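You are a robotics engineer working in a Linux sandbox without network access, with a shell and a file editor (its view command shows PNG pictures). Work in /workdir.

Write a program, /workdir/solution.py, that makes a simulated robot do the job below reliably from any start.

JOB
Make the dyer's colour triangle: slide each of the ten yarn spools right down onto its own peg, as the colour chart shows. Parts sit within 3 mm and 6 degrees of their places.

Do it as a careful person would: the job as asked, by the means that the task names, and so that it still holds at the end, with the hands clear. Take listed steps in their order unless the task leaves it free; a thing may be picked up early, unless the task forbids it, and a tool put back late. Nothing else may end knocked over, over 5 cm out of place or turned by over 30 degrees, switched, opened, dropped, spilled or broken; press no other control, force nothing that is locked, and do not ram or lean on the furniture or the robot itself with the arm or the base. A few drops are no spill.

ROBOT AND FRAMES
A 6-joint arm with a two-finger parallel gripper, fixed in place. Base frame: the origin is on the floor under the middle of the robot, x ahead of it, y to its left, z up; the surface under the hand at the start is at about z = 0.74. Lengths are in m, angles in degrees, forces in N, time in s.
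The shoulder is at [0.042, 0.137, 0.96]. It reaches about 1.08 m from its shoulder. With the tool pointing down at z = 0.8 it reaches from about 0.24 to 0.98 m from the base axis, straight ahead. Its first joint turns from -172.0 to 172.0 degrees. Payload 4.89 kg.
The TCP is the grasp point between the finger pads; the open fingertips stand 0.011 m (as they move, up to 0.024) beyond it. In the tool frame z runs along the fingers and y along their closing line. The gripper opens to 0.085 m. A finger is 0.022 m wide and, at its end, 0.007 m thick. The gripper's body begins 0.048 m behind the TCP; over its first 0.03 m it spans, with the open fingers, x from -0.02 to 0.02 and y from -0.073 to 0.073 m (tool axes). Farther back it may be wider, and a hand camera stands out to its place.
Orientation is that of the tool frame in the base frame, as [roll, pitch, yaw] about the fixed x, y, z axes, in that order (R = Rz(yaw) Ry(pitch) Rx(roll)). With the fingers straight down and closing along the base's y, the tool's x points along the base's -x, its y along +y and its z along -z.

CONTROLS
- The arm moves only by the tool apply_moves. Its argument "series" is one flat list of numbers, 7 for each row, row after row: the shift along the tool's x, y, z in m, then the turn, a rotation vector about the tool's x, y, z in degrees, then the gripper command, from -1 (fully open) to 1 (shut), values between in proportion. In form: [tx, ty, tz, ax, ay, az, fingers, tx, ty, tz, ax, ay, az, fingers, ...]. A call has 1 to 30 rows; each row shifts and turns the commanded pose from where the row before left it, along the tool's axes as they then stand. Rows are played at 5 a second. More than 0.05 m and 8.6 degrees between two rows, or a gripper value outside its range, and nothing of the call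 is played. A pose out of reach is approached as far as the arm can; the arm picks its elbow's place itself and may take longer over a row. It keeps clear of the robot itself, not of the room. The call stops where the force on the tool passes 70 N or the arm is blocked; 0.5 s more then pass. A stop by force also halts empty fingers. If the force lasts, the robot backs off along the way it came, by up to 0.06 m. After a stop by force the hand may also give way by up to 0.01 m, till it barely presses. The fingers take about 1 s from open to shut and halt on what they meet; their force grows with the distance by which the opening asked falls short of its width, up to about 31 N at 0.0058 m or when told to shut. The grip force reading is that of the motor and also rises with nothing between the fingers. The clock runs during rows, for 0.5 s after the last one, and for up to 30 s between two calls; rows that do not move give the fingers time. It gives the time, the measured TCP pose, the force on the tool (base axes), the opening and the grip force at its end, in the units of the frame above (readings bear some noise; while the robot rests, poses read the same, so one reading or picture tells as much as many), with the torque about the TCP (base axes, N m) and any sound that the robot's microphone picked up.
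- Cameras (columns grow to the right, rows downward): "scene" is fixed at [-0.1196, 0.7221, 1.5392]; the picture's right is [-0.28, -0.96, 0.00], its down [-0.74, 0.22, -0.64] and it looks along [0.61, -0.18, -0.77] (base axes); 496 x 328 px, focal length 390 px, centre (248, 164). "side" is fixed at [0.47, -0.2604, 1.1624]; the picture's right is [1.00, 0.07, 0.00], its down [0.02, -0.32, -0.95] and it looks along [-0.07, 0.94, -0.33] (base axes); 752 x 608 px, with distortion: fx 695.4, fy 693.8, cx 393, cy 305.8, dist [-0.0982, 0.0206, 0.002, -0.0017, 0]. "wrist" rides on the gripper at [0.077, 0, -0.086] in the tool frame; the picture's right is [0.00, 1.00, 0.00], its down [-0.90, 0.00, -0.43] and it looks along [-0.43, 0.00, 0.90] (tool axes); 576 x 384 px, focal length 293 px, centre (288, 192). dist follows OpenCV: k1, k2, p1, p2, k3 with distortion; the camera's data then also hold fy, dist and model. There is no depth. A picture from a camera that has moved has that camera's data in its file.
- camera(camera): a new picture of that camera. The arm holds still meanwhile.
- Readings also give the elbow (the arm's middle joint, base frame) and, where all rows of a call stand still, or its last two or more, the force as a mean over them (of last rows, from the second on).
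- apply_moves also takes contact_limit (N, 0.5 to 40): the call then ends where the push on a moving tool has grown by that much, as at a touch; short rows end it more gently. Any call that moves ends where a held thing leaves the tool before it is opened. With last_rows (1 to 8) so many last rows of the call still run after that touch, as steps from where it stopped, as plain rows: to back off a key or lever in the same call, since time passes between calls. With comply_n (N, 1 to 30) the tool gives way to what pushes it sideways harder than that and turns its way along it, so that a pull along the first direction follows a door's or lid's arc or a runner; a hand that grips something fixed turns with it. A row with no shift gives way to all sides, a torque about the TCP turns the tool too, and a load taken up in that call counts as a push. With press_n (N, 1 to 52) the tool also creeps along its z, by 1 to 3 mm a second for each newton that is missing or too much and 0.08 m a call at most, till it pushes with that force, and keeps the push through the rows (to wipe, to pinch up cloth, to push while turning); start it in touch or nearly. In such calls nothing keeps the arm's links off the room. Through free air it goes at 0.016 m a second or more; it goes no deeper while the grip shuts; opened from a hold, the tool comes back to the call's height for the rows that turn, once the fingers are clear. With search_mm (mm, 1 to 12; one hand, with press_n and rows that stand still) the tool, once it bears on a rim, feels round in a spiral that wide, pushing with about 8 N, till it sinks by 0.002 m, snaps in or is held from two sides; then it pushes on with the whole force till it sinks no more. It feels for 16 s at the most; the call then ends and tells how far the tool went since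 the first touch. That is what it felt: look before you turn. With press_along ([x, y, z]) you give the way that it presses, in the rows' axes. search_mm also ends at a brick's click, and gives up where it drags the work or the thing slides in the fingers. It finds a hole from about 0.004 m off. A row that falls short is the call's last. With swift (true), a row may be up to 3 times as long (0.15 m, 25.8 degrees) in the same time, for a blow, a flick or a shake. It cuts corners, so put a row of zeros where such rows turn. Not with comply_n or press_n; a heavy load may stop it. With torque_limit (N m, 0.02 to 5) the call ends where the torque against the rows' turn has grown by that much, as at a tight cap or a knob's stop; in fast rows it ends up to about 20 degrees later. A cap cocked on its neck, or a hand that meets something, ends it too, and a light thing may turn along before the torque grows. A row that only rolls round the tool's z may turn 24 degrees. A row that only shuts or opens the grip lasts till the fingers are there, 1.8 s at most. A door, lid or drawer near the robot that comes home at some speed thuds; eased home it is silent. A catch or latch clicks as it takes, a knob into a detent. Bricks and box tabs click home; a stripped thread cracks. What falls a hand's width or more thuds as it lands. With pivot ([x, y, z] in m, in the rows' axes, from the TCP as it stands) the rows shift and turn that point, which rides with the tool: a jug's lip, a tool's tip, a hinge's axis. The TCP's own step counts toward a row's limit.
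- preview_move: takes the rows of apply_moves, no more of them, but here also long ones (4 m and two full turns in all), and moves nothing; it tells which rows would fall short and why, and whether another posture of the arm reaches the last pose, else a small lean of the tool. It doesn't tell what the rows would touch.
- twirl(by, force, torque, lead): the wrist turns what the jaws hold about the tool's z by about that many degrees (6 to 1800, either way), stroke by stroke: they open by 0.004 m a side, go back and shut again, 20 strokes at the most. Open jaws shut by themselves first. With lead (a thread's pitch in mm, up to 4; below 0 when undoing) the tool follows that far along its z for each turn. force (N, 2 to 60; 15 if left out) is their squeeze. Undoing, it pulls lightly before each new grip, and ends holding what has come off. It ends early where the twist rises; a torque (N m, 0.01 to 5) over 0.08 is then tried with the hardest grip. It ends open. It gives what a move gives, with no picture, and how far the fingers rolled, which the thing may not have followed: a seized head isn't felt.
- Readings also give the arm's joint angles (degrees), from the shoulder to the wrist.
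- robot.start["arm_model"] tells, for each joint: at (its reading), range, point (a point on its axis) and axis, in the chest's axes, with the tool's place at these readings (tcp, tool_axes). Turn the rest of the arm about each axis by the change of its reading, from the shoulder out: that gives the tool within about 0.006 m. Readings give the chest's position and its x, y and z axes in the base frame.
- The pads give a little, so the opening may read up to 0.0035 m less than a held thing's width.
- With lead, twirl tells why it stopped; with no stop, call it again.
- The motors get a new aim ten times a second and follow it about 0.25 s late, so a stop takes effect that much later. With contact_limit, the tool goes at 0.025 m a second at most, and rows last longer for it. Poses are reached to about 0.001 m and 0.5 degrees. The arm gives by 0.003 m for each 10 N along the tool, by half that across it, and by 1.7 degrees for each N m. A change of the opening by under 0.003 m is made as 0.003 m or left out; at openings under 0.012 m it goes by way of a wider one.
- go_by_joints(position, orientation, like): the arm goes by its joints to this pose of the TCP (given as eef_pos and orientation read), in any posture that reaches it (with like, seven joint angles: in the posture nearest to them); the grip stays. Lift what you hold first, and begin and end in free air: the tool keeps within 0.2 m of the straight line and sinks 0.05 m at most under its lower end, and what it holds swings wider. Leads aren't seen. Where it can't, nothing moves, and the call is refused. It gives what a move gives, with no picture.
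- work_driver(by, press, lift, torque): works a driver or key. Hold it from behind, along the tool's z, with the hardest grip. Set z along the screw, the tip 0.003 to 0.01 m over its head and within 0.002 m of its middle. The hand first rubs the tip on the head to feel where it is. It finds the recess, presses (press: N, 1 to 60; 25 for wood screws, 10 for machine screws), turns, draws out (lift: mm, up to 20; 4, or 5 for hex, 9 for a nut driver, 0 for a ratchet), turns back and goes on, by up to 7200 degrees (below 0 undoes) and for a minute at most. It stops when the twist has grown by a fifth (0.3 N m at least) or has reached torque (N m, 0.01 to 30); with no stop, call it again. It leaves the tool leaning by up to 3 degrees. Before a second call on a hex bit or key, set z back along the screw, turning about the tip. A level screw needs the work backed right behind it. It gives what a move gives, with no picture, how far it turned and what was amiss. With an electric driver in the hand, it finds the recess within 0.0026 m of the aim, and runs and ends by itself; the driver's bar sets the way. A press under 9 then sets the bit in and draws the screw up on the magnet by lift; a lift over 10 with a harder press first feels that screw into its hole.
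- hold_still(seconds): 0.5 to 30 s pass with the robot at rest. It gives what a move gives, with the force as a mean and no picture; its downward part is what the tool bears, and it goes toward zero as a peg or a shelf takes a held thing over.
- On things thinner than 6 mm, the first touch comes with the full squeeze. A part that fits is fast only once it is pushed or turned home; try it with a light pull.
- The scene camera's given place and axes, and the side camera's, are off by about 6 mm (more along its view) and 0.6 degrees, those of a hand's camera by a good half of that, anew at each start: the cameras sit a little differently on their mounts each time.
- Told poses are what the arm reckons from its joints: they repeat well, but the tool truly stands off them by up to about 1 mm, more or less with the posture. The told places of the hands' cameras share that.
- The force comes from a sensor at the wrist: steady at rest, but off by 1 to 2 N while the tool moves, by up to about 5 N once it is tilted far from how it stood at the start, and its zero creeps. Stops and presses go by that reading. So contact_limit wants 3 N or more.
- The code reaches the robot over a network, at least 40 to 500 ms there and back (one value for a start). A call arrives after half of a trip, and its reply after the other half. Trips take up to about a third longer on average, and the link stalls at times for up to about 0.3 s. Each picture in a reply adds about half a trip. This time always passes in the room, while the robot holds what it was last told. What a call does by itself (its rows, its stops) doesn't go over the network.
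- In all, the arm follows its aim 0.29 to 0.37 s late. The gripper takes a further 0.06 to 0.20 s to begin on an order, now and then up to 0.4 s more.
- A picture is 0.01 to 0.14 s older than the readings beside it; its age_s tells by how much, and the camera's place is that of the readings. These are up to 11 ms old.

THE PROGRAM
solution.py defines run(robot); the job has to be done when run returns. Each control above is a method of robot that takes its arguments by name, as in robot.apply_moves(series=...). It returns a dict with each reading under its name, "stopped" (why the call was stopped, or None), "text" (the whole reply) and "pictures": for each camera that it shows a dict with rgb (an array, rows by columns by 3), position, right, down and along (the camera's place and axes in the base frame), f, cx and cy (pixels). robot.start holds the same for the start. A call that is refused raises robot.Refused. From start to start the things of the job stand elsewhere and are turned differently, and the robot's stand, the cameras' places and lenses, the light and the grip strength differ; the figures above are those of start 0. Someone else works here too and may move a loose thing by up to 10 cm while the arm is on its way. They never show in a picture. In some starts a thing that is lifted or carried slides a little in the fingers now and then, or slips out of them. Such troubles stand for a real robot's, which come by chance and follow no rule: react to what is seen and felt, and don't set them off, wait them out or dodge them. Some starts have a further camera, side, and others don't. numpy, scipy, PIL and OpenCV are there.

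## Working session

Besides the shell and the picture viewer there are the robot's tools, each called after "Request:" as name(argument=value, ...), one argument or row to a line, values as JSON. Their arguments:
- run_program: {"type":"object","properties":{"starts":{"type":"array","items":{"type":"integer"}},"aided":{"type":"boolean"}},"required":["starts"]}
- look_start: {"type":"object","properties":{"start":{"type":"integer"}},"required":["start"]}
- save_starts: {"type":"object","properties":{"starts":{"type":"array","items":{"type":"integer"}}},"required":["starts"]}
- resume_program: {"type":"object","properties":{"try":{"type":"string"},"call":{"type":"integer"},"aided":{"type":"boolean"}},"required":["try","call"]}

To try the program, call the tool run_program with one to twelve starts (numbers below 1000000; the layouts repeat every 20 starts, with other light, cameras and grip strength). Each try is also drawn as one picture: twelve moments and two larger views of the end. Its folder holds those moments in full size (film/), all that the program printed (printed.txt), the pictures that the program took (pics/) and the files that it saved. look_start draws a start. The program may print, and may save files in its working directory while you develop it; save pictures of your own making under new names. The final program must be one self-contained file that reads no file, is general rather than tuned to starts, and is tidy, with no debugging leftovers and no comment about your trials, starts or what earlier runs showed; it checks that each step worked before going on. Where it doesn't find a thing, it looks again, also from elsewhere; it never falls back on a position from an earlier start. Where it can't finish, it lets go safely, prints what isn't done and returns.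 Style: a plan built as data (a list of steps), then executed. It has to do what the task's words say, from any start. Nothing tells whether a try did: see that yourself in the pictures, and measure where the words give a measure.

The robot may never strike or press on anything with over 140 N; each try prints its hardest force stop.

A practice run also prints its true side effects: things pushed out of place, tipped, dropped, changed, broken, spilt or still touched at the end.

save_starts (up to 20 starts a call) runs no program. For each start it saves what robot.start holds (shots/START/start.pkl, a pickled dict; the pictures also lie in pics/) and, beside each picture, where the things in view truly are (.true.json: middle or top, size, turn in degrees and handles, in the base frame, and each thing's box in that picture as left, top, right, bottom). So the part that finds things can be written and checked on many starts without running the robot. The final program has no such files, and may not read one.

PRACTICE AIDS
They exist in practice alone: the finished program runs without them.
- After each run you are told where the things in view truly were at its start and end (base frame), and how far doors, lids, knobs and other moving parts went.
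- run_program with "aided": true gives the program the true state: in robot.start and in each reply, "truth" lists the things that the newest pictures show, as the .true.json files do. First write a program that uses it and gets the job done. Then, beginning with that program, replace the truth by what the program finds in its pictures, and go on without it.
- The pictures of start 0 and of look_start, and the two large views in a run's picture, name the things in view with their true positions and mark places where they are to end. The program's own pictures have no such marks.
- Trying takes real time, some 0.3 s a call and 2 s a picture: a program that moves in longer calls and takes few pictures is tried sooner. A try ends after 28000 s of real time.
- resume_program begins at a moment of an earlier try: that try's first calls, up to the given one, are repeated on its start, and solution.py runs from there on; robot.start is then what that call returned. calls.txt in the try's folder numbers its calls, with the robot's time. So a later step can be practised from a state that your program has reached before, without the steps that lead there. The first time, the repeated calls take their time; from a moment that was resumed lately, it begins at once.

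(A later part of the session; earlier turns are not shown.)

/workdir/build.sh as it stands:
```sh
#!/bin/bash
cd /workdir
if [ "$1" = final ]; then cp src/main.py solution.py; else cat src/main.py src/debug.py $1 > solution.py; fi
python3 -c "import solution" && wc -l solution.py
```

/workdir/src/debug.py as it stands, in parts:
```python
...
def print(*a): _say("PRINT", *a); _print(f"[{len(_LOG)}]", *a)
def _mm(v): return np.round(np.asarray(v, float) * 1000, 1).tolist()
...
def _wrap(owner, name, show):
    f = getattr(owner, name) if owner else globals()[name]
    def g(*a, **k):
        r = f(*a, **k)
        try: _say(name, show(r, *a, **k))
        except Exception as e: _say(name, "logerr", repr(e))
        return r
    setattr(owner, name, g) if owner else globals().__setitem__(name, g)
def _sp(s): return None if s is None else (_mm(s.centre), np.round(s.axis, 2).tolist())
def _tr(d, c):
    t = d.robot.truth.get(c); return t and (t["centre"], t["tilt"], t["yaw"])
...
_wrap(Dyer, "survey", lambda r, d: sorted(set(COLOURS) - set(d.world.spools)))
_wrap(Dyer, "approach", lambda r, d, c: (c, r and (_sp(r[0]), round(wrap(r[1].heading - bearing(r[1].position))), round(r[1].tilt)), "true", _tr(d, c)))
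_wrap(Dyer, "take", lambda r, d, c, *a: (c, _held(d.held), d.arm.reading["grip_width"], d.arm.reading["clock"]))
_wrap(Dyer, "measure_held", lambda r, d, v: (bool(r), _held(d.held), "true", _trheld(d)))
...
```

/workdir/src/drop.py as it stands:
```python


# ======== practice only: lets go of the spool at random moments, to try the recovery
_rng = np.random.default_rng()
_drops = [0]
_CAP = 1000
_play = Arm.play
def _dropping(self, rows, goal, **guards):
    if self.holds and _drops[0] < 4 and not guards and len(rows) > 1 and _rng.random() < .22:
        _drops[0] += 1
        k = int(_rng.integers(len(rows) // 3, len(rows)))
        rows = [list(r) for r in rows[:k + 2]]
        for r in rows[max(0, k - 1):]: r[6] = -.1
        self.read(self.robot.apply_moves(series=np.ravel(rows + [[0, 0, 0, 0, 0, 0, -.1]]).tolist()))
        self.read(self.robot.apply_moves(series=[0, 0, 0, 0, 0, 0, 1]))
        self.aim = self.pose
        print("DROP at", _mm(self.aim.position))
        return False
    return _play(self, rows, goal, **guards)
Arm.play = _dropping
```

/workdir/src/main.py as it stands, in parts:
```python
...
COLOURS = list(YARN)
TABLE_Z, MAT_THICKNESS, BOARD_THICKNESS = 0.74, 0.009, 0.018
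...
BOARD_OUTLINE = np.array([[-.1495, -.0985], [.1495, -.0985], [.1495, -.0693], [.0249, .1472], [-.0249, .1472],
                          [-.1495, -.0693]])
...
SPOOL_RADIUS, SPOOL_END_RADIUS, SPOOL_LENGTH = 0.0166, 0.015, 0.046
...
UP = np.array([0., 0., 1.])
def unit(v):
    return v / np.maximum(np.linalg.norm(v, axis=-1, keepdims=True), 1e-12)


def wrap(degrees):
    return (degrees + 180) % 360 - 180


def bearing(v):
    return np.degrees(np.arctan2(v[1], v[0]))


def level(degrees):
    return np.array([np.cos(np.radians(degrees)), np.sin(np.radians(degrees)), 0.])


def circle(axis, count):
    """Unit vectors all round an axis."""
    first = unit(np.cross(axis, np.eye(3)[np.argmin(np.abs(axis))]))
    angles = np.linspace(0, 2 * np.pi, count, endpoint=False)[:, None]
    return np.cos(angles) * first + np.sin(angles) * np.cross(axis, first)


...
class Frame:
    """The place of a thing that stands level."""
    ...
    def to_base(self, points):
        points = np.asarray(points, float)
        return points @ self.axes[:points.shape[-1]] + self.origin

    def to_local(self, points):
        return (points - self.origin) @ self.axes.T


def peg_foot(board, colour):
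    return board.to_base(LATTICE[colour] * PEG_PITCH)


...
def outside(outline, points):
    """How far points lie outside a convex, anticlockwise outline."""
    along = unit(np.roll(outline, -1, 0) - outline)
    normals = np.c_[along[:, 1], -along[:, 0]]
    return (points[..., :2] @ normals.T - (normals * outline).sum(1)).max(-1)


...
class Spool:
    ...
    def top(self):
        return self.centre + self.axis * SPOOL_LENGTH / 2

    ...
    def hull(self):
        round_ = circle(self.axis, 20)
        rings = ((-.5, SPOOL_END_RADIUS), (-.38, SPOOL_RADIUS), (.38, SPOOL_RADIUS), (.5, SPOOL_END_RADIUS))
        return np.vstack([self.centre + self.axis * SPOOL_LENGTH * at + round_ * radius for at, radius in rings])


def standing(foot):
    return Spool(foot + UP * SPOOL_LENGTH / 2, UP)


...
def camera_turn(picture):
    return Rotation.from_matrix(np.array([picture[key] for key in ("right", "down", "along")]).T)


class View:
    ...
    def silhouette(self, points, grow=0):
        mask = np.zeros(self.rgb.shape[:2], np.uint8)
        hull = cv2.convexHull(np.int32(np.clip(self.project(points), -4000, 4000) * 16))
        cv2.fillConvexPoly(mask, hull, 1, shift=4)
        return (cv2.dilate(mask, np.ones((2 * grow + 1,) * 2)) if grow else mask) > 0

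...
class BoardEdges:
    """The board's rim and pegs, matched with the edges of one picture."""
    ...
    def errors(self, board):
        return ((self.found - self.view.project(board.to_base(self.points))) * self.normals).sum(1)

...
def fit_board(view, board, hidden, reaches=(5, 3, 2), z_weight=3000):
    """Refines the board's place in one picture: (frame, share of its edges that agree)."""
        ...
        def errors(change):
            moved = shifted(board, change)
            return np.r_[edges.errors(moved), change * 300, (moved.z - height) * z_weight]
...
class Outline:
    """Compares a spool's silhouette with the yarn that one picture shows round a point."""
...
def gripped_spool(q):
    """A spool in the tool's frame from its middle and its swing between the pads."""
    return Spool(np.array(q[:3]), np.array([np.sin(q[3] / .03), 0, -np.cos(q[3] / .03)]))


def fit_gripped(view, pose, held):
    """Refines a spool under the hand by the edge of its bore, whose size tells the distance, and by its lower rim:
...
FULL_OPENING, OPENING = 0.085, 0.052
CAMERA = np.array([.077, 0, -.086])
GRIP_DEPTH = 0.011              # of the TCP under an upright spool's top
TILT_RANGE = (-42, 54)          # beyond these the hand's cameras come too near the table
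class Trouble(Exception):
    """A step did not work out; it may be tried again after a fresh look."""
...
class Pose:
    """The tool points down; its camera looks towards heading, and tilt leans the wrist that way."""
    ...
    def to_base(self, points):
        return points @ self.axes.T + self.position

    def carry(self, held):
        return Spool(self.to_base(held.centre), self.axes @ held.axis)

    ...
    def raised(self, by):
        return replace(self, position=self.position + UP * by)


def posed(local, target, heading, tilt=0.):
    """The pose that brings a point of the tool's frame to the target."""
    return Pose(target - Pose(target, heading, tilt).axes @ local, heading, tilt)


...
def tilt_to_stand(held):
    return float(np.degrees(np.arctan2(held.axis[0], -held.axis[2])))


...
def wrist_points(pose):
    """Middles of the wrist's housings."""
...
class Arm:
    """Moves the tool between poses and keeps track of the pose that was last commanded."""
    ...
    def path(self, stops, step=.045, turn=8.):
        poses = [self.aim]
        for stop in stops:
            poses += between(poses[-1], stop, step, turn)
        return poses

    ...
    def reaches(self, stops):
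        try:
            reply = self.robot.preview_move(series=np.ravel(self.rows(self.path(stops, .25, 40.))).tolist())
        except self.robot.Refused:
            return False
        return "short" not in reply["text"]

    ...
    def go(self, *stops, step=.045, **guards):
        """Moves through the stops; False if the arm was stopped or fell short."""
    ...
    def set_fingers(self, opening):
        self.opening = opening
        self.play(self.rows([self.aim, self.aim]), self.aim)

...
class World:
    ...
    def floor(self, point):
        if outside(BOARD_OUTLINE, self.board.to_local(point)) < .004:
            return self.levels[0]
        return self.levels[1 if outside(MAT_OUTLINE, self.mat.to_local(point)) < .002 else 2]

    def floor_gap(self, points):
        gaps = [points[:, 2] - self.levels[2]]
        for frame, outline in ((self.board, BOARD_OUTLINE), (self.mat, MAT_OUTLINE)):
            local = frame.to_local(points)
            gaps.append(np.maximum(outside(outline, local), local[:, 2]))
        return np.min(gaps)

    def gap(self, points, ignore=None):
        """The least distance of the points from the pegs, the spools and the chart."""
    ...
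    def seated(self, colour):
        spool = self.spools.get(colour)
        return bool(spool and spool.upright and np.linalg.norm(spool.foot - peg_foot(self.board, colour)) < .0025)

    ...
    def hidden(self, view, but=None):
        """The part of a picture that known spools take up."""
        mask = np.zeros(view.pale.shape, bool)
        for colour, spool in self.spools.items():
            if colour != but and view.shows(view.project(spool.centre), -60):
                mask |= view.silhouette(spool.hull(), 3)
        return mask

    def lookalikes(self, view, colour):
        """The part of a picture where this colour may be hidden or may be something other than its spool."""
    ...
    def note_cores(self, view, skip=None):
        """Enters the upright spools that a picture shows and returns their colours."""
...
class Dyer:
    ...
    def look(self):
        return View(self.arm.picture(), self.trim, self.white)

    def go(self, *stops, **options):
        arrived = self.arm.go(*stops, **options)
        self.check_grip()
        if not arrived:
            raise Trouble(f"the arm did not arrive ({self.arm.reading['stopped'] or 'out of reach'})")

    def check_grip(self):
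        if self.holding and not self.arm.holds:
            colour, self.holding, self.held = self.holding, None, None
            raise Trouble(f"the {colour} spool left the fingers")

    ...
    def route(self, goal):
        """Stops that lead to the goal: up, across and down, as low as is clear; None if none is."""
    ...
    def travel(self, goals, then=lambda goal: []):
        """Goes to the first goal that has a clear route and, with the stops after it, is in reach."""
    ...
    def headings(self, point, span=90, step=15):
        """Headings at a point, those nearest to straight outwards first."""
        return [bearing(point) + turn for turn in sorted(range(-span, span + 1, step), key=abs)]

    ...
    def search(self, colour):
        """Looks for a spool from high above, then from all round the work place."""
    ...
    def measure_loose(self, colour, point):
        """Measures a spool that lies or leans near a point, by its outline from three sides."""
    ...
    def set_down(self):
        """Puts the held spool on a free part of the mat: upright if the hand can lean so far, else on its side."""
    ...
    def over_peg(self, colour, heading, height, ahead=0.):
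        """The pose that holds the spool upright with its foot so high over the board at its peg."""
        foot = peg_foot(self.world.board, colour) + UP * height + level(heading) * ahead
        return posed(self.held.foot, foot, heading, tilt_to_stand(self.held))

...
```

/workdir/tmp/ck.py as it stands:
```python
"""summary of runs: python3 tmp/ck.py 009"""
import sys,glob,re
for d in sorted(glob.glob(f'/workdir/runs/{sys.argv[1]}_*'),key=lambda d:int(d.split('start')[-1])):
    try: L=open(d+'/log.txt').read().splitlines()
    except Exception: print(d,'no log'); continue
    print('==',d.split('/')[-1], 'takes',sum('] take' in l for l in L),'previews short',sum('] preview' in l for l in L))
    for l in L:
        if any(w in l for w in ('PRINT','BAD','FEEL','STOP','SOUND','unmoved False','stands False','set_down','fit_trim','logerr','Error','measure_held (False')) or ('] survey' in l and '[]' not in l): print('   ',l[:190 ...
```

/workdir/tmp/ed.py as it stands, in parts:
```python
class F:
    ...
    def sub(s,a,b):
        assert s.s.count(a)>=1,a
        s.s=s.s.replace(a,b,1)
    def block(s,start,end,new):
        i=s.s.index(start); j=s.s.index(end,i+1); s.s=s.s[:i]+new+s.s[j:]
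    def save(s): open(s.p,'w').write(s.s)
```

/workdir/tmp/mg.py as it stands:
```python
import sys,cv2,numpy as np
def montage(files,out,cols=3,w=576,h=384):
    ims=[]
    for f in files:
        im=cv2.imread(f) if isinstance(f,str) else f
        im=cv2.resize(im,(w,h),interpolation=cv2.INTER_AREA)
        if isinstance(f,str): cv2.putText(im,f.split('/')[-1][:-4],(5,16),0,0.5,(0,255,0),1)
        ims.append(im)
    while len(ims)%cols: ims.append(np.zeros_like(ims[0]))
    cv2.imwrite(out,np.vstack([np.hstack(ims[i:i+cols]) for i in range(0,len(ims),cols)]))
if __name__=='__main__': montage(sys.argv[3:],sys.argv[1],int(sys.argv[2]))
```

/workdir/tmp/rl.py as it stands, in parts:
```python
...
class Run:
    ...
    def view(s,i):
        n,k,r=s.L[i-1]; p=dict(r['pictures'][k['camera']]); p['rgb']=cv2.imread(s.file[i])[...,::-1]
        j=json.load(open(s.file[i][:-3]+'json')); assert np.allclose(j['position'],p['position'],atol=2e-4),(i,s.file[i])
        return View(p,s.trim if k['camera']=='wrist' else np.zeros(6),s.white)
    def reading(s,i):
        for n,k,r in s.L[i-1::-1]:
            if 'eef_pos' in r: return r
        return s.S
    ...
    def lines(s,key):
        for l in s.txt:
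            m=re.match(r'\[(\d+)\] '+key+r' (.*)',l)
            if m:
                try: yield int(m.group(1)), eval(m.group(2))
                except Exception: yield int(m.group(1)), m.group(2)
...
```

```bash
cd /workdir && cat > tmp/settle.py <<'E'
import sys; sys.path.insert(0,'/workdir/tmp')
from rl import *
for st in (117,116,108,114,112):
    R=Run(f'/workdir/runs/011_start{st}')
    a=Arm.__new__(Arm); 
    print('==',st)
    p0=None
    for i,l in R.lines('measure_held'):
        n,k,r=R.L[i-1]; p=r['pictures']['wrist']; m=R.L[i-2][2]; 
        nxt=R.L[i][2]
        T=Rotation.from_euler('xyz',m['orientation'],degrees=True)
        cam=np.array(m['eef_pos'])+T.apply(CAMERA)
        d=(np.array(p['position'])-cam)*1000
        dr=(camera_turn(p)*(T*Rotation.from_matrix(np.array([[0,1,0],[-.9,0,-.43],[-.43,0,.9]]).T)).inv()).as_rotvec(degrees=True)
        b=[x for j,x in R.lines('fit_board') if j==i]
        print(i,'age',p.get('age_s'),'d',d.round(1),'dr',dr.round(2),b, m['clock'],r.get('clock'))
E
python3 tmp/settle.py | cut -c1-170
```

```text
== 117
39 age 0.113 d [ 0.  -0.5 -0.5] dr [-0.02  0.04  0.03] [([553.9, 363.1, 766.2], 314.92, 0.93)] 48.9 None
56 age 0.13 d [ 0.  -0.5 -0.7] dr [-0.09  0.12  0.07] [([553.6, 362.9, 765.2], 315.0, 0.98)] 67.7 None
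72 age 0.11 d [ 0.3 -0.5 -0.4] dr [-0.01  0.06  0.07] [([553.4, 362.6, 766.1], 315.02, 1.0)] 84.7 None
89 age 0.114 d [ 0.4 -0.5 -0.7] dr [-0.06  0.12  0.04] [([553.3, 362.4, 766.1], 314.99, 0.92)] 101.8 None
105 age 0.136 d [ 0.4 -0.1 -0.5] dr [-0.02  0.07  0.05] [([553.5, 362.8, 766.4], 314.94, 0.98)] 117.7 None
121 age 0.135 d [ 0.3 -0.7 -0.4] dr [-0.06  0.16  0.05] [([553.4, 361.0, 766.4], 314.95, 0.9)] 135.4 None
129 age 0.117 d [ 0.3 -0.3 -0.6] dr [-0.02  0.1   0.1 ] [([553.6, 362.4, 765.9], 315.06, 0.94)] 141.2 None
145 age 0.123 d [ 0.2 -0.6 -0.4] dr [0.02 0.1  0.09] [([553.0, 362.7, 766.1], 315.1, 0.91)] 159.0 None
161 age 0.119 d [ 0.2 -0.6 -0.6] dr [0.02 0.06 0.1 ] [([553.4, 362.4, 765.7], 315.08, 0.94)] 175.8 None
177 age 0.112 d [-0.1 -0.3 -0.6] dr [-0.04  0.07  0.02] [([553.7, 362.6, 765.6], 315.33, 0.87)] 192.9 None
193 age 0.107 d [ 0.3 -0.7 -0.6] dr [0.03 0.1  0.02] [([552.9, 361.7, 765.6], 314.76, 0.79)] 209.6 None
== 116
28 age 0.137 d [ 0.  -0.3 -0.2] dr [-0.09  0.09 -0.03] [([554.0, 433.2, 766.1], 315.0, 0.93)] 41.7 None
44 age 0.125 d [-0.4 -0.7 -0.8] dr [-0.04  0.07  0.06] [([554.3, 433.3, 766.2], 314.98, 0.97)] 63.1 None
60 age 0.111 d [-0.6 -0.4 -0.8] dr [-0.13  0.08  0.02] [([553.9, 433.2, 766.1], 314.99, 1.0)] 85.4 None
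88 age 0.123 d [-0.  -0.2 -0.6] dr [-0.12  0.03 -0.02] [([553.9, 433.3, 766.3], 315.0, 0.9)] 124.6 None
105 age 0.131 d [ 0.3 -0.7 -0.5] dr [-0.03  0.15  0.05] [([553.6, 432.9, 766.2], 314.9, 0.97)] 147.4 None
121 age 0.12 d [-0.2 -0.  -0.6] dr [-0.17  0.1   0.05] [([553.4, 433.0, 766.3], 314.94, 0.94)] 169.6 None
138 age 0.105 d [ 0.  -0.5 -0.6] dr [-0.07  0.16  0.01] [([553.2, 433.0, 766.3], 314.95, 0.93)] 193.7 None
155 age 0.107 d [ 0.2 -1.1  0.1] dr [-0.15  0.07  0.02] [([553.2, 432.6, 766.2], 314.95, 0.95)] 216.7 None
171 age 0.118 d [-0.1 -0.1 -0.9] dr [-0.15  0.02  0.01] [([553.1, 432.6, 766.1], 315.02, 0.96)] 240.0 None
188 age 0.137 d [-0.2 -0.4 -0.8] dr [-0.1   0.05 -0.07] [([552.6, 432.2, 766.1], 314.81, 0.79)] 262.9 None
196 age 0.116 d [-0.2 -0.3 -1. ] dr [-0.17  0.2   0.  ] [([552.3, 431.9, 766.1], 314.86, 0.82)] 271.3 None
== 108
39 age 0.028 d [-0.5  0.3 -0.6] dr [ 0.    0.02 -0.14] [([447.8, 470.3, 766.1], 314.89, 0.91)] 64.5 None
55 age 0.053 d [-0.4  0.2 -0.9] dr [-0.06 -0.02 -0.1 ] [([448.0, 470.0, 765.9], 314.89, 1.0)] 88.9 None
71 age 0.022 d [-0.2 -0.1 -0.4] dr [-0.01  0.15 -0.01] [([447.9, 470.0, 765.9], 314.87, 0.98)] 112.8 None
88 age 0.024 d [-0.3  0.2 -0.5] dr [-0.06  0.04 -0.13] [([448.0, 470.5, 766.3], 315.0, 0.94)] 137.3 None
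105 age 0.041 d [-0.5  0.2 -0.5] dr [-0.14  0.02  0.01] [([448.4, 470.7, 766.3], 314.95, 0.9)] 162.2 None
121 age 0.029 d [-0.4  0.5 -0.3] dr [-0.02  0.13 -0.09] [([448.3, 470.9, 766.2], 314.98, 0.97)] 185.0 None
138 age 0.022 d [-0.4 -0.2 -0.4] dr [ 0.1   0.03 -0.11] [([448.3, 470.6, 766.4], 314.95, 0.87)] 210.3 None
154 age 0.023 d [-0.2  0.1 -0.5] dr [-0.01  0.17 -0.11] [([448.6, 471.1, 766.3], 314.91, 0.87)] 233.6 None
170 age 0.029 d [-0.4  0.4 -0.6] dr [-0.1   0.03 -0.12] [([448.5, 471.0, 766.1], 315.04, 1.0)] 258.3 None
187 age 0.048 d [-0.4  0.5 -0.6] dr [-0.09 -0.   -0.09] [([448.7, 471.2, 766.1], 315.03, 0.92)] 282.9 None
== 114
30 age 0.021 d [ 0.5  0.5 -0.9] dr [-0.05  0.18  0.01] [([518.4, 540.8, 765.5], 314.98, 0.95)] 46.1 None
46 age 0.026 d [-0.   1.2 -0.9] dr [-0.07  0.17  0.02] [([518.4, 541.1, 765.5], 314.98, 1.0)] 68.8 None
62 age 0.024 d [ 0.6  0.5 -0.1] dr [-0.    0.26  0.03] [([518.1, 541.1, 765.7], 314.98, 0.96)] 92.0 None
78 age 0.015 d [ 0.8  1.4 -0.5] dr [-0.18  0.19  0.03] [([518.7, 540.8, 765.8], 314.99, 0.93)] 114.5 None
106 age 0.039 d [ 0.6  0.7 -0.9] dr [-0.08  0.22  0.02] [([518.9, 540.9, 765.6], 314.9, 0.89)] 156.3 None
123 age 0.013 d [ 0.8  0.8 -0.8] dr [-0.13  0.27 -0.04] [([519.2, 540.8, 765.6], 314.99, 0.93)] 178.9 None
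140 age 0.042 d [ 0.3  0.8 -0.5] dr [-0.1   0.18 -0.04] [([519.6, 540.8, 765.8], 314.99, 0.87)] 202.2 None
157 age 0.023 d [ 0.9  1.  -0.9] dr [-0.1   0.28 -0.04] [([519.7, 541.4, 765.8], 314.87, 0.91)] 225.1 None
173 age 0.031 d [ 0.3  0.9 -0.7] dr [-0.04  0.15  0.05] [([519.8, 541.1, 765.8], 314.96, 0.98)] 248.4 None
190 age 0.036 d [ 0.2  0.9 -0.6] dr [-0.08  0.24 -0.01] [([519.9, 541.0, 765.8], 314.77, 0.92)] 270.7 None
== 112
28 age 0.045 d [-0.2  0.9 -0.9] dr [-0.    0.1  -0.06] [([599.5, 16.3, 766.1], 269.94, 0.91)] 34.2 None
44 age 0.015 d [ 0.   0.8 -0.6] dr [ 0.03  0.05 -0.13] [([599.6, 16.4, 766.3], 269.93, 1.0)] 51.9 None
60 age 0.015 d [-0.2  0.7 -0.8] dr [0.08 0.12 0.07] [([599.5, 16.2, 766.3], 269.96, 0.96)] 69.2 None
76 age 0.028 d [ 0.3  0.5 -0.9] dr [-0.    0.08 -0.04] [([599.7, 16.2, 766.5], 269.95, 0.93)] 86.4 None
92 age 0.029 d [-0.1  0.6 -0.9] dr [ 0.02  0.03 -0.06] [([599.6, 16.1, 766.5], 269.93, 0.89)] 103.2 None
108 age 0.044 d [-0.4  0.8 -1.1] dr [ 0.07  0.03 -0.05] [([599.3, 16.4, 766.4], 269.95, 0.96)] 119.7 None
124 age 0.013 d [-0.1  0.9 -0.9] dr [0.03 0.13 0.03] [([599.5, 16.3, 766.5], 269.94, 0.9)] 136.9 None
140 age 0.015 d [-0.   0.7 -0.9] dr [0.04 0.04 0.05] [([599.8, 16.0, 766.5], 269.92, 0.94)] 153.8 None
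156 age 0.023 d [ 0.1  0.8 -0.9] dr [-0.05  0.13 -0.03] [([599.4, 16.3, 766.5], 269.99, 1.0)] 171.8 None
172 age 0.045 d [-0.2  0.8 -1. ] dr [-0.01  0.07 -0.06] [([599.5, 16.0, 766.4], 269.87, 0.88)] 188.7 None
```

```bash
cd /workdir && cat > tmp/b1.py <<'E'
import sys; sys.path.insert(0,'/workdir/tmp')
from rl import *
from mg import montage
ims=[]
for st,i,prev in ((117,121,(553.5,362.8,766.4,314.94)),(117,129,(553.4,361.0,766.4,314.95)),(116,188,(553.1,432.6,766.1,315.02)),(116,196,(552.6,432.2,766.1,314.81))):
    R=Run(f'/workdir/runs/011_start{st}')
    v=R.view(i); W=World(); W.board=Frame(*np.array(prev[:3])/1000,prev[3])
    W.mat=[Frame(*np.array(x[0])/1000,x[1]) for j,x in R.lines('find_mat')][0]
    W.note_cores(v)
    pose=R.pose(i); held=[x for j,x in R.lines('measure_held') if j==i][0][1]
    h=gripped_spool([*np.array(held[0])/1000,.03*np.radians(held[1])])
    hid=W.hidden(v)|v.silhouette(pose.carry(h).hull(),6)
    b,a=fit_board(v,W.board,hid); print(st,i,b,a)
    E=BoardEdges(v,b,hid,2); err=E.errors(b)
    img=cv2.resize(np.uint8(v.rgb)[...,::-1],None,fx=2,fy=2,interpolation=cv2.INTER_CUBIC)
    for p,e in zip(E.found,err): cv2.circle(img,tuple(int(x) for x in (p+.5)*2),2,(0,255,0) if abs(e)<.5 else (0,255,255) if abs(e)<1 else (0,0,255),-1)
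    ims.append(img[:560])
montage(ims,'tmp/b1.png',2,1000,486)
E
python3 tmp/b1.py
```

```text
117 121 Frame(x=np.float64(0.5534561754358962), y=np.float64(0.3610152259492821), z=np.float64(0.7664641897000706), yaw=np.float64(314.95217142206127)) 0.8952380952380953
117 129 Frame(x=np.float64(0.5536182553702189), y=np.float64(0.3623962260087008), z=np.float64(0.7659048573634121), yaw=np.float64(315.06389571371517)) 0.9345794392523364
116 188 Frame(x=np.float64(0.5525946971858001), y=np.float64(0.432215178994152), z=np.float64(0.7660816486105163), yaw=np.float64(314.8157142335236)) 0.6666666666666666
116 196 Frame(x=np.float64(0.5522878706716801), y=np.float64(0.43187276044084116), z=np.float64(0.7660750245167377), yaw=np.float64(314.86572902045197)) 0.696969696969697
```

View /workdir/tmp/b1.png

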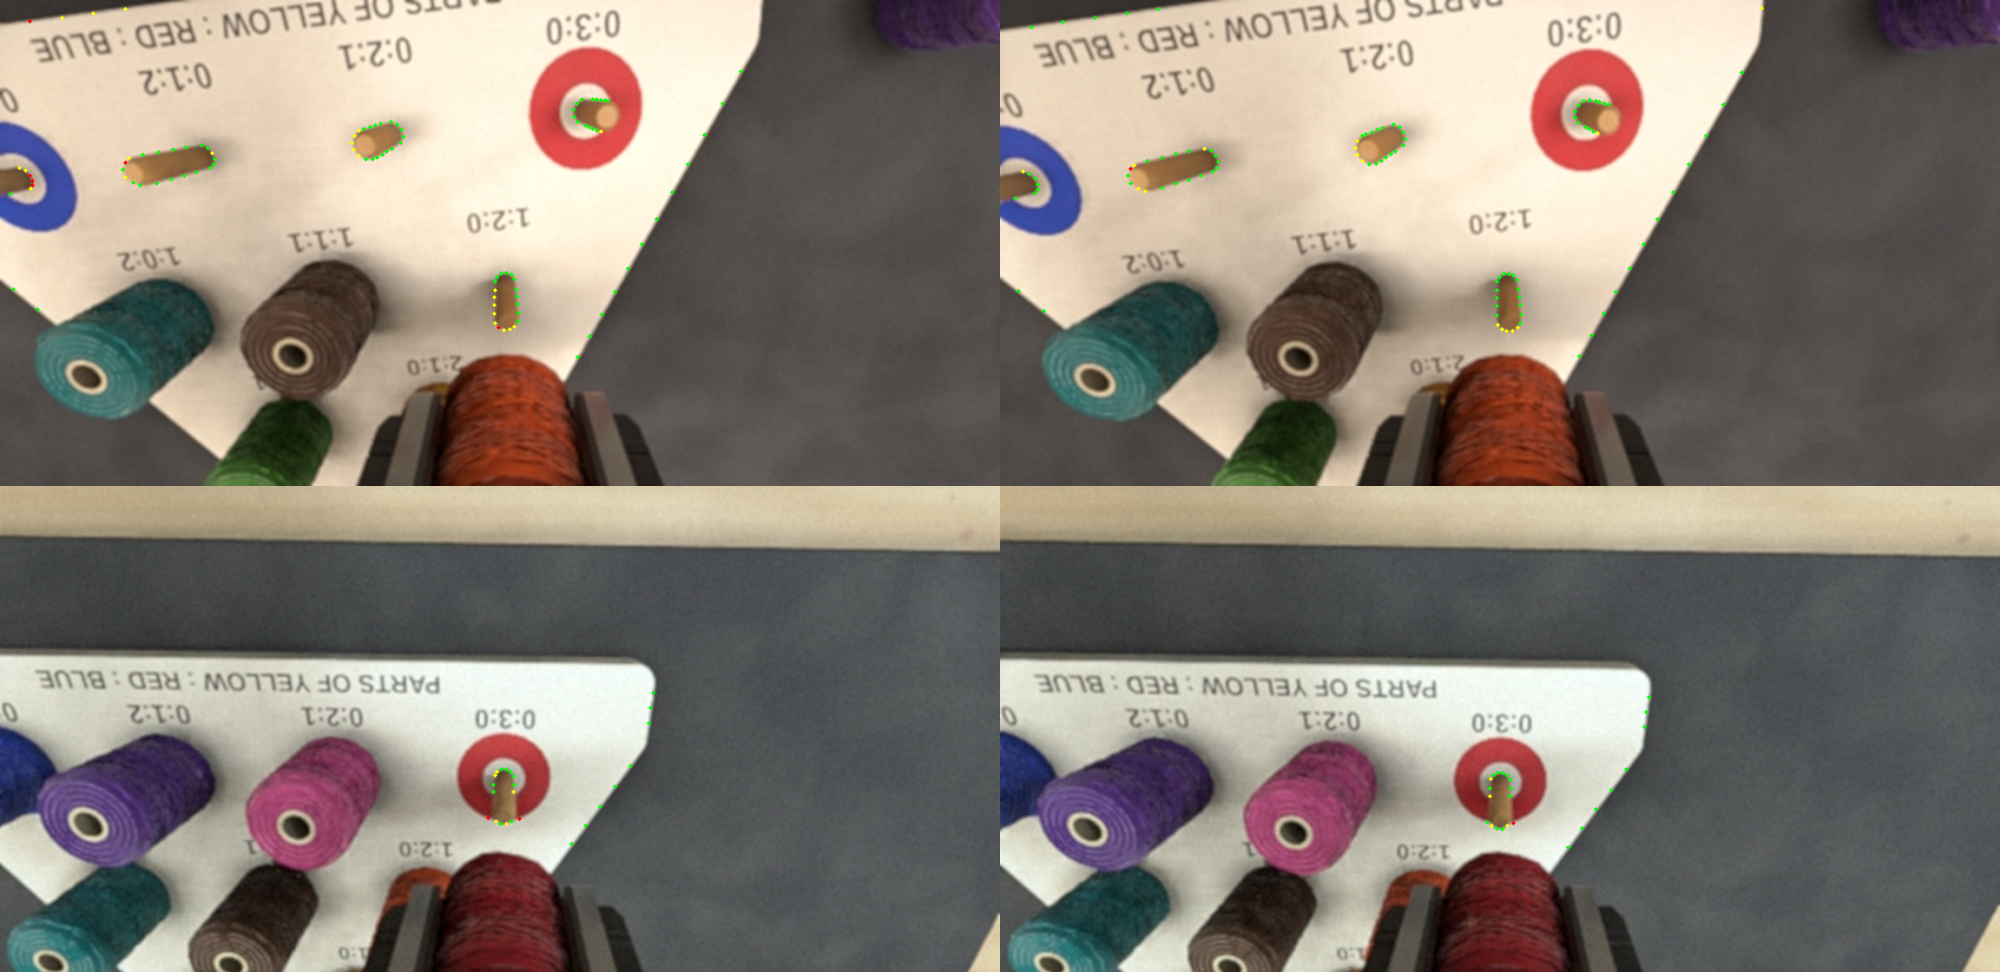

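```bash
cd /workdir && cp src/main.py tmp/main_v2.py && cat tmp/ed.py && cat > tmp/e20.py <<'E'
import sys; sys.path.insert(0,'/workdir/tmp')
from ed import F
f=F()
f.sub('''from itertools import islice
''','''from itertools import islice, product
''')
f.sub('''FULL_OPENING, OPENING = 0.085, 0.052
''','''FULL_OPENING = 0.085
SLACKS = (0.019, 0.011, 0.007)  # by which the open fingers may be wider than the spool, roomiest first
''')
f.sub('''        axis = spool.axis @ self.axes
        return Spool((spool.centre - self.position) @ self.axes, axis if axis[2] < 0 else -axis)
''','''        """A spool in the tool's frame."""
        axis = spool.axis @ self.axes
        return Spool((spool.centre - self.position) @ self.axes, axis if axis[2] < 0 else -axis)
''')
f.sub('''def between(start, end, step, turn):''','''def by_its_ends(held):
    return abs(held.axis[1]) > .7


def grip_width(held):
    return SPOOL_LENGTH if by_its_ends(held) else 2 * SPOOL_RADIUS


def resting(held):
    """How a held spool is put down: (the hand's tilt, whether the spool then stands upright)."""
    if by_its_ends(held):
        return 0., False
    tilt = tilt_to_stand(held)
    lean = np.clip(tilt, *TILT_RANGE)
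    fingertips = posed(held.foot, np.zeros(3), 0, lean).to_base(hand_points(grip_width(held)))[:, 2].min()
    if abs(tilt - lean) <= 4 and (fingertips > 0 or abs(tilt) < 20):
        return lean, True
    return np.clip(tilt - 90 * np.sign(tilt), *TILT_RANGE), False


def between(start, end, step, turn):''')
f.sub('''def hand_points(opening):''','''@cache
def hand_points(opening):''')
f.sub("from functools import cached_property","from functools import cache, cached_property")
f.block('''    @property
    def holds(self):''','''

# ---------------------------------------------------------------- what stands where''','''    def holds(self, held):
        return self.opening == 0 and abs(self.reading["grip_width"] - grip_width(held) + .001) < .0065
''')
f.sub('''    def hidden(self, view, but=None):''','''    def neighbours(self, colour):
        """The spools close to this one, nearest first."""
        distances = {other: np.linalg.norm(spool.centre - self.spools[colour].centre) for other, spool in self.spools.items()}
        return [other for other in sorted(distances, key=distances.get) if other != colour and distances[other] < .075]

    def hidden(self, view, but=None):''')
f.sub('''        self.holding = self.held = None     # the colour in the hand, and that spool in the tool's frame
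''','''        self.holding = self.held = None     # the colour in the hand, and that spool in the tool's frame
        self.failed_grasps = []
''')
f.sub("if self.holding and not self.arm.holds:","if self.holding and not self.arm.holds(self.held):")
f.sub("opening = 2 * SPOOL_RADIUS if self.holding else self.arm.opening","opening = grip_width(self.held) if self.holding else self.arm.opening")
f.sub('''        """Goes to the first goal that has a clear route and, with the stops after it, is in reach."""''',
'''        """Goes to the first goal that has a clear route and, with the stops after it, is in reach; settles there."""''')
f.sub('''                self.go(*stops)
                return goal
''','''                self.go(*stops, goal)
                return goal
''')
f.sub('''            if self.arm.reaches([start, pose]):
                self.go(start, pose)
                return self.look()
''','''            for stops in ([start, pose], self.world.mat and self.route(pose)):
                if stops and self.arm.reaches(stops):
                    self.go(*stops, pose)
                    return self.look()
''')
f.sub('''        """Measures a spool that lies or leans near a point, by its outline from three sides."""''',
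'''        """Measures a spool that lies or leans near a point, by its outline from three sides; False if it is not there."""''')
f.sub('''        if not guess:
            return None
        self.world.spools[colour] = guess''','''        if not guess:
            return False
        self.world.spools[colour] = guess''')
f.sub('''        return None if overlap < .75 else flat if flat_overlap > overlap - .04 else spool
''','''        self.world.spools[colour] = flat if flat_overlap > overlap - .04 else spool
        return overlap >= .75
''')
f.block('''    def grasps(self, colour, spool):''','''    # ---- setting down and threading''','''    def grips_from_above(self, spool):
        """(pose, cost) for an upright spool; leaning back reaches farther."""
        for tilt in (0, -10, -20, -32):
            for heading in self.headings(spool.centre, 45 if tilt else 150):
                yield Pose(spool.top - UP * GRIP_DEPTH, heading, tilt), abs(heading - bearing(spool.centre)) / 90 - tilt / 4

    def grips_on_side(self, spool):
        """(pose, cost) for a spool that lies or leans; the cost counts the changes of grip that it takes to thread it."""
        grips = []
        for turn, shift in product((0, 180), (0, -.008, .008, -.015, .015, -.02, .02)):
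            heading = bearing(spool.axis) + turn
            along = np.degrees(np.arctan2(spool.axis @ level(heading), spool.axis[2]))
            for tilt in (along, -40, -36, -20, 0, 20, 40, 50, 54):
                depth = .012 if abs(wrap(tilt - along)) < 20 else .006
                if TILT_RANGE[0] <= tilt <= TILT_RANGE[1]:
                    grips.append((posed(UP * depth, spool.centre + spool.axis * shift, heading, tilt), 100 * abs(shift)))
        if spool.axis[2] < .2:
            for turn, shift in product((-90, 90), (0, -.005, .005)):
                heading = bearing(spool.axis) + turn
                grips.append((posed(np.array([shift, 0, .006]), spool.centre, heading), 1 + 100 * abs(shift)))
        for pose, cost in grips:
            lowest = self.world.floor_gap(pose.to_base(hand_points(grip_width(pose.take(spool)))))
            pose = pose.raised(max(0, .003 - lowest))
            tilt, upright = resting(pose.take(spool))
            if lowest > -.008:
                yield pose, cost + abs(pose.tilt) / 60 + (6 if not upright else 3 if abs(tilt) > 20 else 0)

    def grasps(self, colour):
        """(pose, opening) that take the spool with room round the hand, best first."""
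        spool, ranked = self.world.spools[colour], []
        for pose, cost in self.grips_from_above(spool) if spool.axis[2] > .9975 else self.grips_on_side(spool):
            if abs(wrap(pose.heading - bearing(pose.position))) > 160:
                continue
            cost += sum(4 for failed in self.failed_grasps if np.linalg.norm(failed.position - pose.position) < .005
                        and np.hypot(wrap(failed.heading - pose.heading), failed.tilt - pose.tilt) < 20)
            for slack in SLACKS:
                opening = grip_width(pose.take(spool)) + slack
                room = self.world.room(pose, opening, colour)
                if room > 0:
                    ranked.append((cost + 1000 * max(0, .005 - room) + 20 / (1000 * slack), pose, opening))
        return [(pose, opening) for _, pose, opening in sorted(ranked, key=lambda entry: entry[0])]

    def hover(self, colour):
        """Brings the open hand over the best grasp and returns that grasp; None if there is none."""
        out_of_reach = Counter()
        for grasp, opening in self.grasps(colour):
            kind = round(grasp.tilt), round(grasp.heading / 120)
            if out_of_reach[kind] < 3:
                self.arm.opening = opening
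                stops = self.route(grasp.raised(max(.05, self.world.board.z + .096 - grasp.position[2])))
                if stops and self.arm.reaches(stops + [grasp]):
                    self.go(*stops)
                    return grasp
                out_of_reach[kind] += 1
        return None

    def stands(self, view, colour):
        """Whether the spool under the hand stands squarely on the surface there, by its bore's size and its outline."""
        pose, spool = self.arm.pose, self.world.spools[colour]
        seen, clear, _ = fit_gripped(view, pose, pose.take(spool))
        return clear and abs(pose.carry(seen).top[2] - spool.top[2]) < .02 and self.overlap(view, colour) > .75

    def overlap(self, view, colour):
        spool = self.world.spools[colour]
        return Outline(view, colour, self.world.lookalikes(view, colour), spool.centre).overlap(spool)

    def approach(self, colour):
        """Measures the spool from close by and ends over it: the grasp, or None if the fingers have no room."""
        world = self.world
        for _ in range(5):
            if colour not in world.spools:
                self.search(colour)
            guess = world.spools[colour]
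            if guess.upright and (grasp := self.hover(colour)):
                view = self.look()
                if colour in world.note_cores(view):
                    spool = world.spools[colour]
                    grasp = replace(grasp, position=spool.top - UP * GRIP_DEPTH)
                    if np.linalg.norm(spool.centre - guess.centre) > .015 or self.room(grasp, colour) <= 0:
                        continue
                    if self.stands(view, colour):
                        return grasp
                elif not self.spot(view, colour):
                    del world.spools[colour]
                    continue
            if self.measure_loose(colour, guess.centre):
                grasp = self.hover(colour)
                if not grasp or self.overlap(self.look(), colour) > .55:
                    return grasp
            del world.spools[colour]
        raise Trouble(f"the {colour} spool could not be measured")

    def make_room(self, colour):
        """Approaches a spool, moving aside neighbours for as long as they leave the fingers no room: the grasp."""
        for _ in range(4):
            if grasp := self.approach(colour):
                return grasp
            other = next((other for other in self.world.neighbours(colour) if self.grasps(other)), None)
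            if not (other and (grasp := self.approach(other))):
                break
            self.take(other, grasp)
            self.set_down()
        raise Trouble(f"there is no room to take the {colour} spool")

    def take(self, colour, grasp):
        """Goes down round the spool and, if it is still there, shuts the fingers."""
        above = replace(grasp, position=np.r_[grasp.position[:2], self.arm.aim.position[2]])
        self.go(above, grasp.raised(.04))
        there = self.arm.go(grasp, contact_limit=5) and self.overlap(self.look(), colour) > .5
        opening, held = self.arm.opening, self.arm.pose.take(self.world.spools[colour])
        if there:
            self.arm.set_fingers(0)
        if not self.arm.holds(held):
            self.failed_grasps.append(grasp)
            self.arm.set_fingers(opening)
            self.arm.go(above)
            raise Trouble(f"the {colour} spool was not between the fingers")
        squared = np.array([0, 1, 0] if by_its_ends(held) else [1, 0, 1])
        self.holding, self.held = colour, Spool(held.centre * [1, 0, 1], unit(held.axis * squared))
        del self.world.spools[colour]

    def let_go(self):
        """Opens the fingers where the spool stands and lifts the hand off it."""
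        colour, width = self.holding, grip_width(self.held)
        self.world.spools[colour] = self.arm.pose.carry(self.held)
        self.holding = self.held = None
        roomy = self.world.room(self.arm.aim, width + SLACKS[0], colour) > .003
        self.arm.set_fingers(width + SLACKS[0 if roomy else 1])
        self.go(self.arm.aim.raised(.063))

''')
f.block('''        world, held = self.world, self.held
        tilt = tilt_to_stand(held)''','''    def over_peg(self''','''        world, held = self.world, self.held
        tilt, upright = resting(held)
        opening = grip_width(held) + SLACKS[0]
        hand = posed(held.centre, np.zeros(3), 0, tilt).to_base(hand_points(grip_width(held)))
        height = max(SPOOL_LENGTH / 2 if upright else SPOOL_RADIUS, -hand[:, 2].min()) + .002
        spots = [world.mat.to_base([x, y, height]) for x in np.arange(-.3, .301, .03) for y in np.arange(-.12, .121, .03)]
        spots = [spot for spot in spots
                 if world.gap(spot[None]) > .05 and outside(BOARD_OUTLINE, world.board.to_local(spot)) > .05]
        spots.sort(key=lambda spot: np.linalg.norm(spot - self.arm.aim.position) + 2 * max(0, np.linalg.norm(spot[:2]) - .7))

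        def places():
            for margin, spot in product((.02, .008), spots):
                for heading in self.headings(spot, 150, 30):
                    pose = posed(held.centre, spot, heading, tilt)
                    again = posed(UP * .006, spot + UP * .002, heading + 90 * by_its_ends(held), 50)
                    if all(world.room(each, opening) > margin and np.linalg.norm(wrist_points(each)[0, :2]) < .85
                           for each in ([pose] if upright else [pose, again])):
                        yield pose.raised(.013)
        self.travel(islice(places(), 20), lambda goal: [goal.raised(-.015)])
        self.arm.go(self.arm.aim.raised(-.025), contact_limit=4)
        self.check_grip()
        self.let_go()

''')
f.sub('''            if abs(tilt_to_stand(self.held)) > 22:
                return False
            headings''','''            if by_its_ends(self.held) or abs(tilt_to_stand(self.held)) > 22:
                return False
            headings''')
f.sub("world.room(self.over_peg(colour, heading, 0), OPENING)","world.room(self.over_peg(colour, heading, 0), opening)")
f.sub('''        world, surveyed, missed = self.world, False, False
''','''        world, opening = self.world, 2 * SPOOL_RADIUS + SLACKS[0]
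        surveyed = missed = False
''')
f.sub('''                if found := self.approach(other):
                    self.take(other, *found)
                    self.set_down()
            found = self.approach(colour)
            if not found:
                return
            self.take(colour, *found)
''','''                self.take(other, self.make_room(other))
                self.set_down()
            grasp = self.make_room(colour)
            if self.world.seated(colour):
                return
            self.take(colour, grasp)
''')
f.sub('''        self.arm.opening = OPENING
        if self.world.board:''','''        self.arm.opening = 2 * SPOOL_RADIUS + SLACKS[0]
        if self.world.board:''')
f.sub("            self.arm.set_fingers(OPENING)\n        self.arm.go(self.arm.aim.raised(max(0, TABLE_Z","            self.arm.set_fingers(SPOOL_LENGTH + SLACKS[2])\n        self.arm.go(self.arm.aim.raised(max(0, TABLE_Z")
f.save()
E
python3 tmp/e20.py && grep -n "OPENING" src/main.py && python3 -c "
import sys; sys.path.insert(0,'src'); import main"
```

```text
class F:
    def __init__(s,p='/workdir/src/main.py'): s.p=p; s.s=open(p).read()
    def sub(s,a,b):
        assert s.s.count(a)>=1,a
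        s.s=s.s.replace(a,b,1)
    def block(s,start,end,new):
        i=s.s.index(start); j=s.s.index(end,i+1); s.s=s.s[:i]+new+s.s[j:]
    def save(s): open(s.p,'w').write(s.s)
539:FULL_OPENING = 0.085
632:    inner, tip = opening / 2, .024 - .013 * (opening / FULL_OPENING) ** 2
656:        self.robot, self.opening = robot, FULL_OPENING
687:        grip = 1 - 2 * self.opening / FULL_OPENING
```

```bash
cd /workdir && cat > tmp/e21.py <<'E'
import sys; sys.path.insert(0,'/workdir/tmp')
from ed import F
f=F()
f.sub('''                if room > 0:
                    ranked.append((cost + 1000 * max(0, .005 - room) + 20 / (1000 * slack), pose, opening))''',
'''                if room > .0015:
                    ranked.append((cost + .01 / min(room, .01) + .02 / slack, pose, opening))''')
f.sub("kind = round(grasp.tilt), round(grasp.heading / 120)","kind = grasp.tilt, grasp.heading // 90")
f.save()
E
python3 tmp/e21.py; cat > tmp/geo.py <<'E'
import sys,time; sys.path.insert(0,'/workdir/src')
from main import *
rng=np.random.default_rng(int(sys.argv[1]))
D=Dyer.__new__(Dyer); D.failed_grasps=[]
res=Counter(); t0=time.time()
for n in range(60):
    W=D.world=World(); W.board=Frame(.519,.47,.767,-45); W.mat=Frame(.534,.484,.749,-45); W.chart=Frame(.725-.04,.675-.04,.74,-45)
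    order=sorted(COLOURS,key=lambda c:-np.linalg.norm(peg_foot(W.board,c)[:2])); k=rng.integers(10); c=order[k]
    for o in order[:k]: W.spools[o]=standing(peg_foot(W.board,o))
    def ok(s):
        h=np.vstack([s.hull()]+[s.centre+s.axis*t+circle(s.axis,20)*SPOOL_RADIUS for t in np.linspace(-.015,.015,9)]+[e+circle(s.axis,12)*r for e in (s.top,s.foot) for r in (.005,.01)])
        return W.gap(h)>0 and W.floor_gap(h)>-.0005
    while True:
        p=W.board.to_base(rng.uniform([-.19,-.13],[.19,.17])); p[2]=W.floor(p)+SPOOL_RADIUS
        s=Spool(p,level(rng.uniform(0,360)))
        if ok(s) and outside(BOARD_OUTLINE,W.board.to_local(p))<.05: break
    d=np.cross(s.axis,UP)*rng.choice([-1,1])
    for _ in range(50):
        t=replace(s,centre=s.centre+d*.001)
        if not ok(t) or W.floor(t.centre)!=W.floor(s.centre): break
        s=t
    W.spools[c]=s
    g=D.grasps(c); removed=0; on=W.floor(s.centre)>.76
    while not g:
        o=next((o for o in W.neighbours(c) if D.grasps(o)),None)
        if not o: break
        del W.spools[o]; removed+=1; g=D.grasps(c)
    if g:
        p,op=g[0]; h=p.take(s); key=('board' if on else 'mat',removed,'ends' if by_its_ends(h) else 'up' if resting(h)[1] else 'side')
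    else: key=('board' if on else 'mat',removed,'NONE'); print(c,k,W.board.to_local(s.centre).round(3),round(bearing(s.axis)+45))
    res[key]+=1
print(sorted(res.items()),time.time()-t0)
E
for i in 1 2 3 4; do OMP_NUM_THREADS=1 python3 tmp/geo.py $i > tmp/geo$i.txt & done; wait; cat tmp/geo?.txt; nproc
```

```text
[(('board', 0, 'ends'), 6), (('board', 0, 'side'), 6), (('board', 0, 'up'), 18), (('board', 1, 'side'), 1), (('mat', 0, 'ends'), 5), (('mat', 0, 'side'), 2), (('mat', 0, 'up'), 22)] 63.164326906204224
[(('board', 0, 'ends'), 6), (('board', 0, 'side'), 2), (('board', 0, 'up'), 24), (('board', 1, 'side'), 1), (('mat', 0, 'ends'), 4), (('mat', 0, 'up'), 23)] 61.42355942726135
[(('board', 0, 'ends'), 9), (('board', 0, 'side'), 2), (('board', 0, 'up'), 18), (('board', 1, 'side'), 1), (('mat', 0, 'ends'), 8), (('mat', 0, 'side'), 2), (('mat', 0, 'up'), 20)] 58.62656927108765
[(('board', 0, 'ends'), 6), (('board', 0, 'side'), 4), (('board', 0, 'up'), 17), (('board', 1, 'side'), 1), (('mat', 0, 'ends'), 5), (('mat', 0, 'side'), 3), (('mat', 0, 'up'), 24)] 60.876110553741455
2
```

```bash
cd /workdir && python3 - <<'E'
import sys; sys.path.insert(0,'/workdir/tmp')
from ed import F
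f=F('/workdir/src/debug.py')
f.block('_wrap(Dyer, "approach"','_wrap(Dyer, "take"','''_wrap(Dyer, "approach", lambda r, d, c: (c, _sp(d.world.spools.get(c)), r and (_mm(r.take(d.world.spools[c]).centre), round(wrap(r.heading - bearing(r.position))), round(r.tilt), _mm(d.arm.opening), _mm(d.room(r, c))), "true", _tr(d, c)))
''')
f.save()
f=F('/workdir/src/drop.py')
f.sub("if self.holds and _drops","if self.opening == 0 and .026 < self.reading['grip_width'] < .05 and _drops")
f.save()
f=F('/workdir/tmp/ck.py')
f.sub("or ('] survey'","or ('] approach' in l and '0.0, 0.0, 1.0' not in l) or ('] survey'")
f.sub("l[:190]","l[:200]")
f.save()
E
./build.sh src/drop.py
```

```text
1471 solution.py
```

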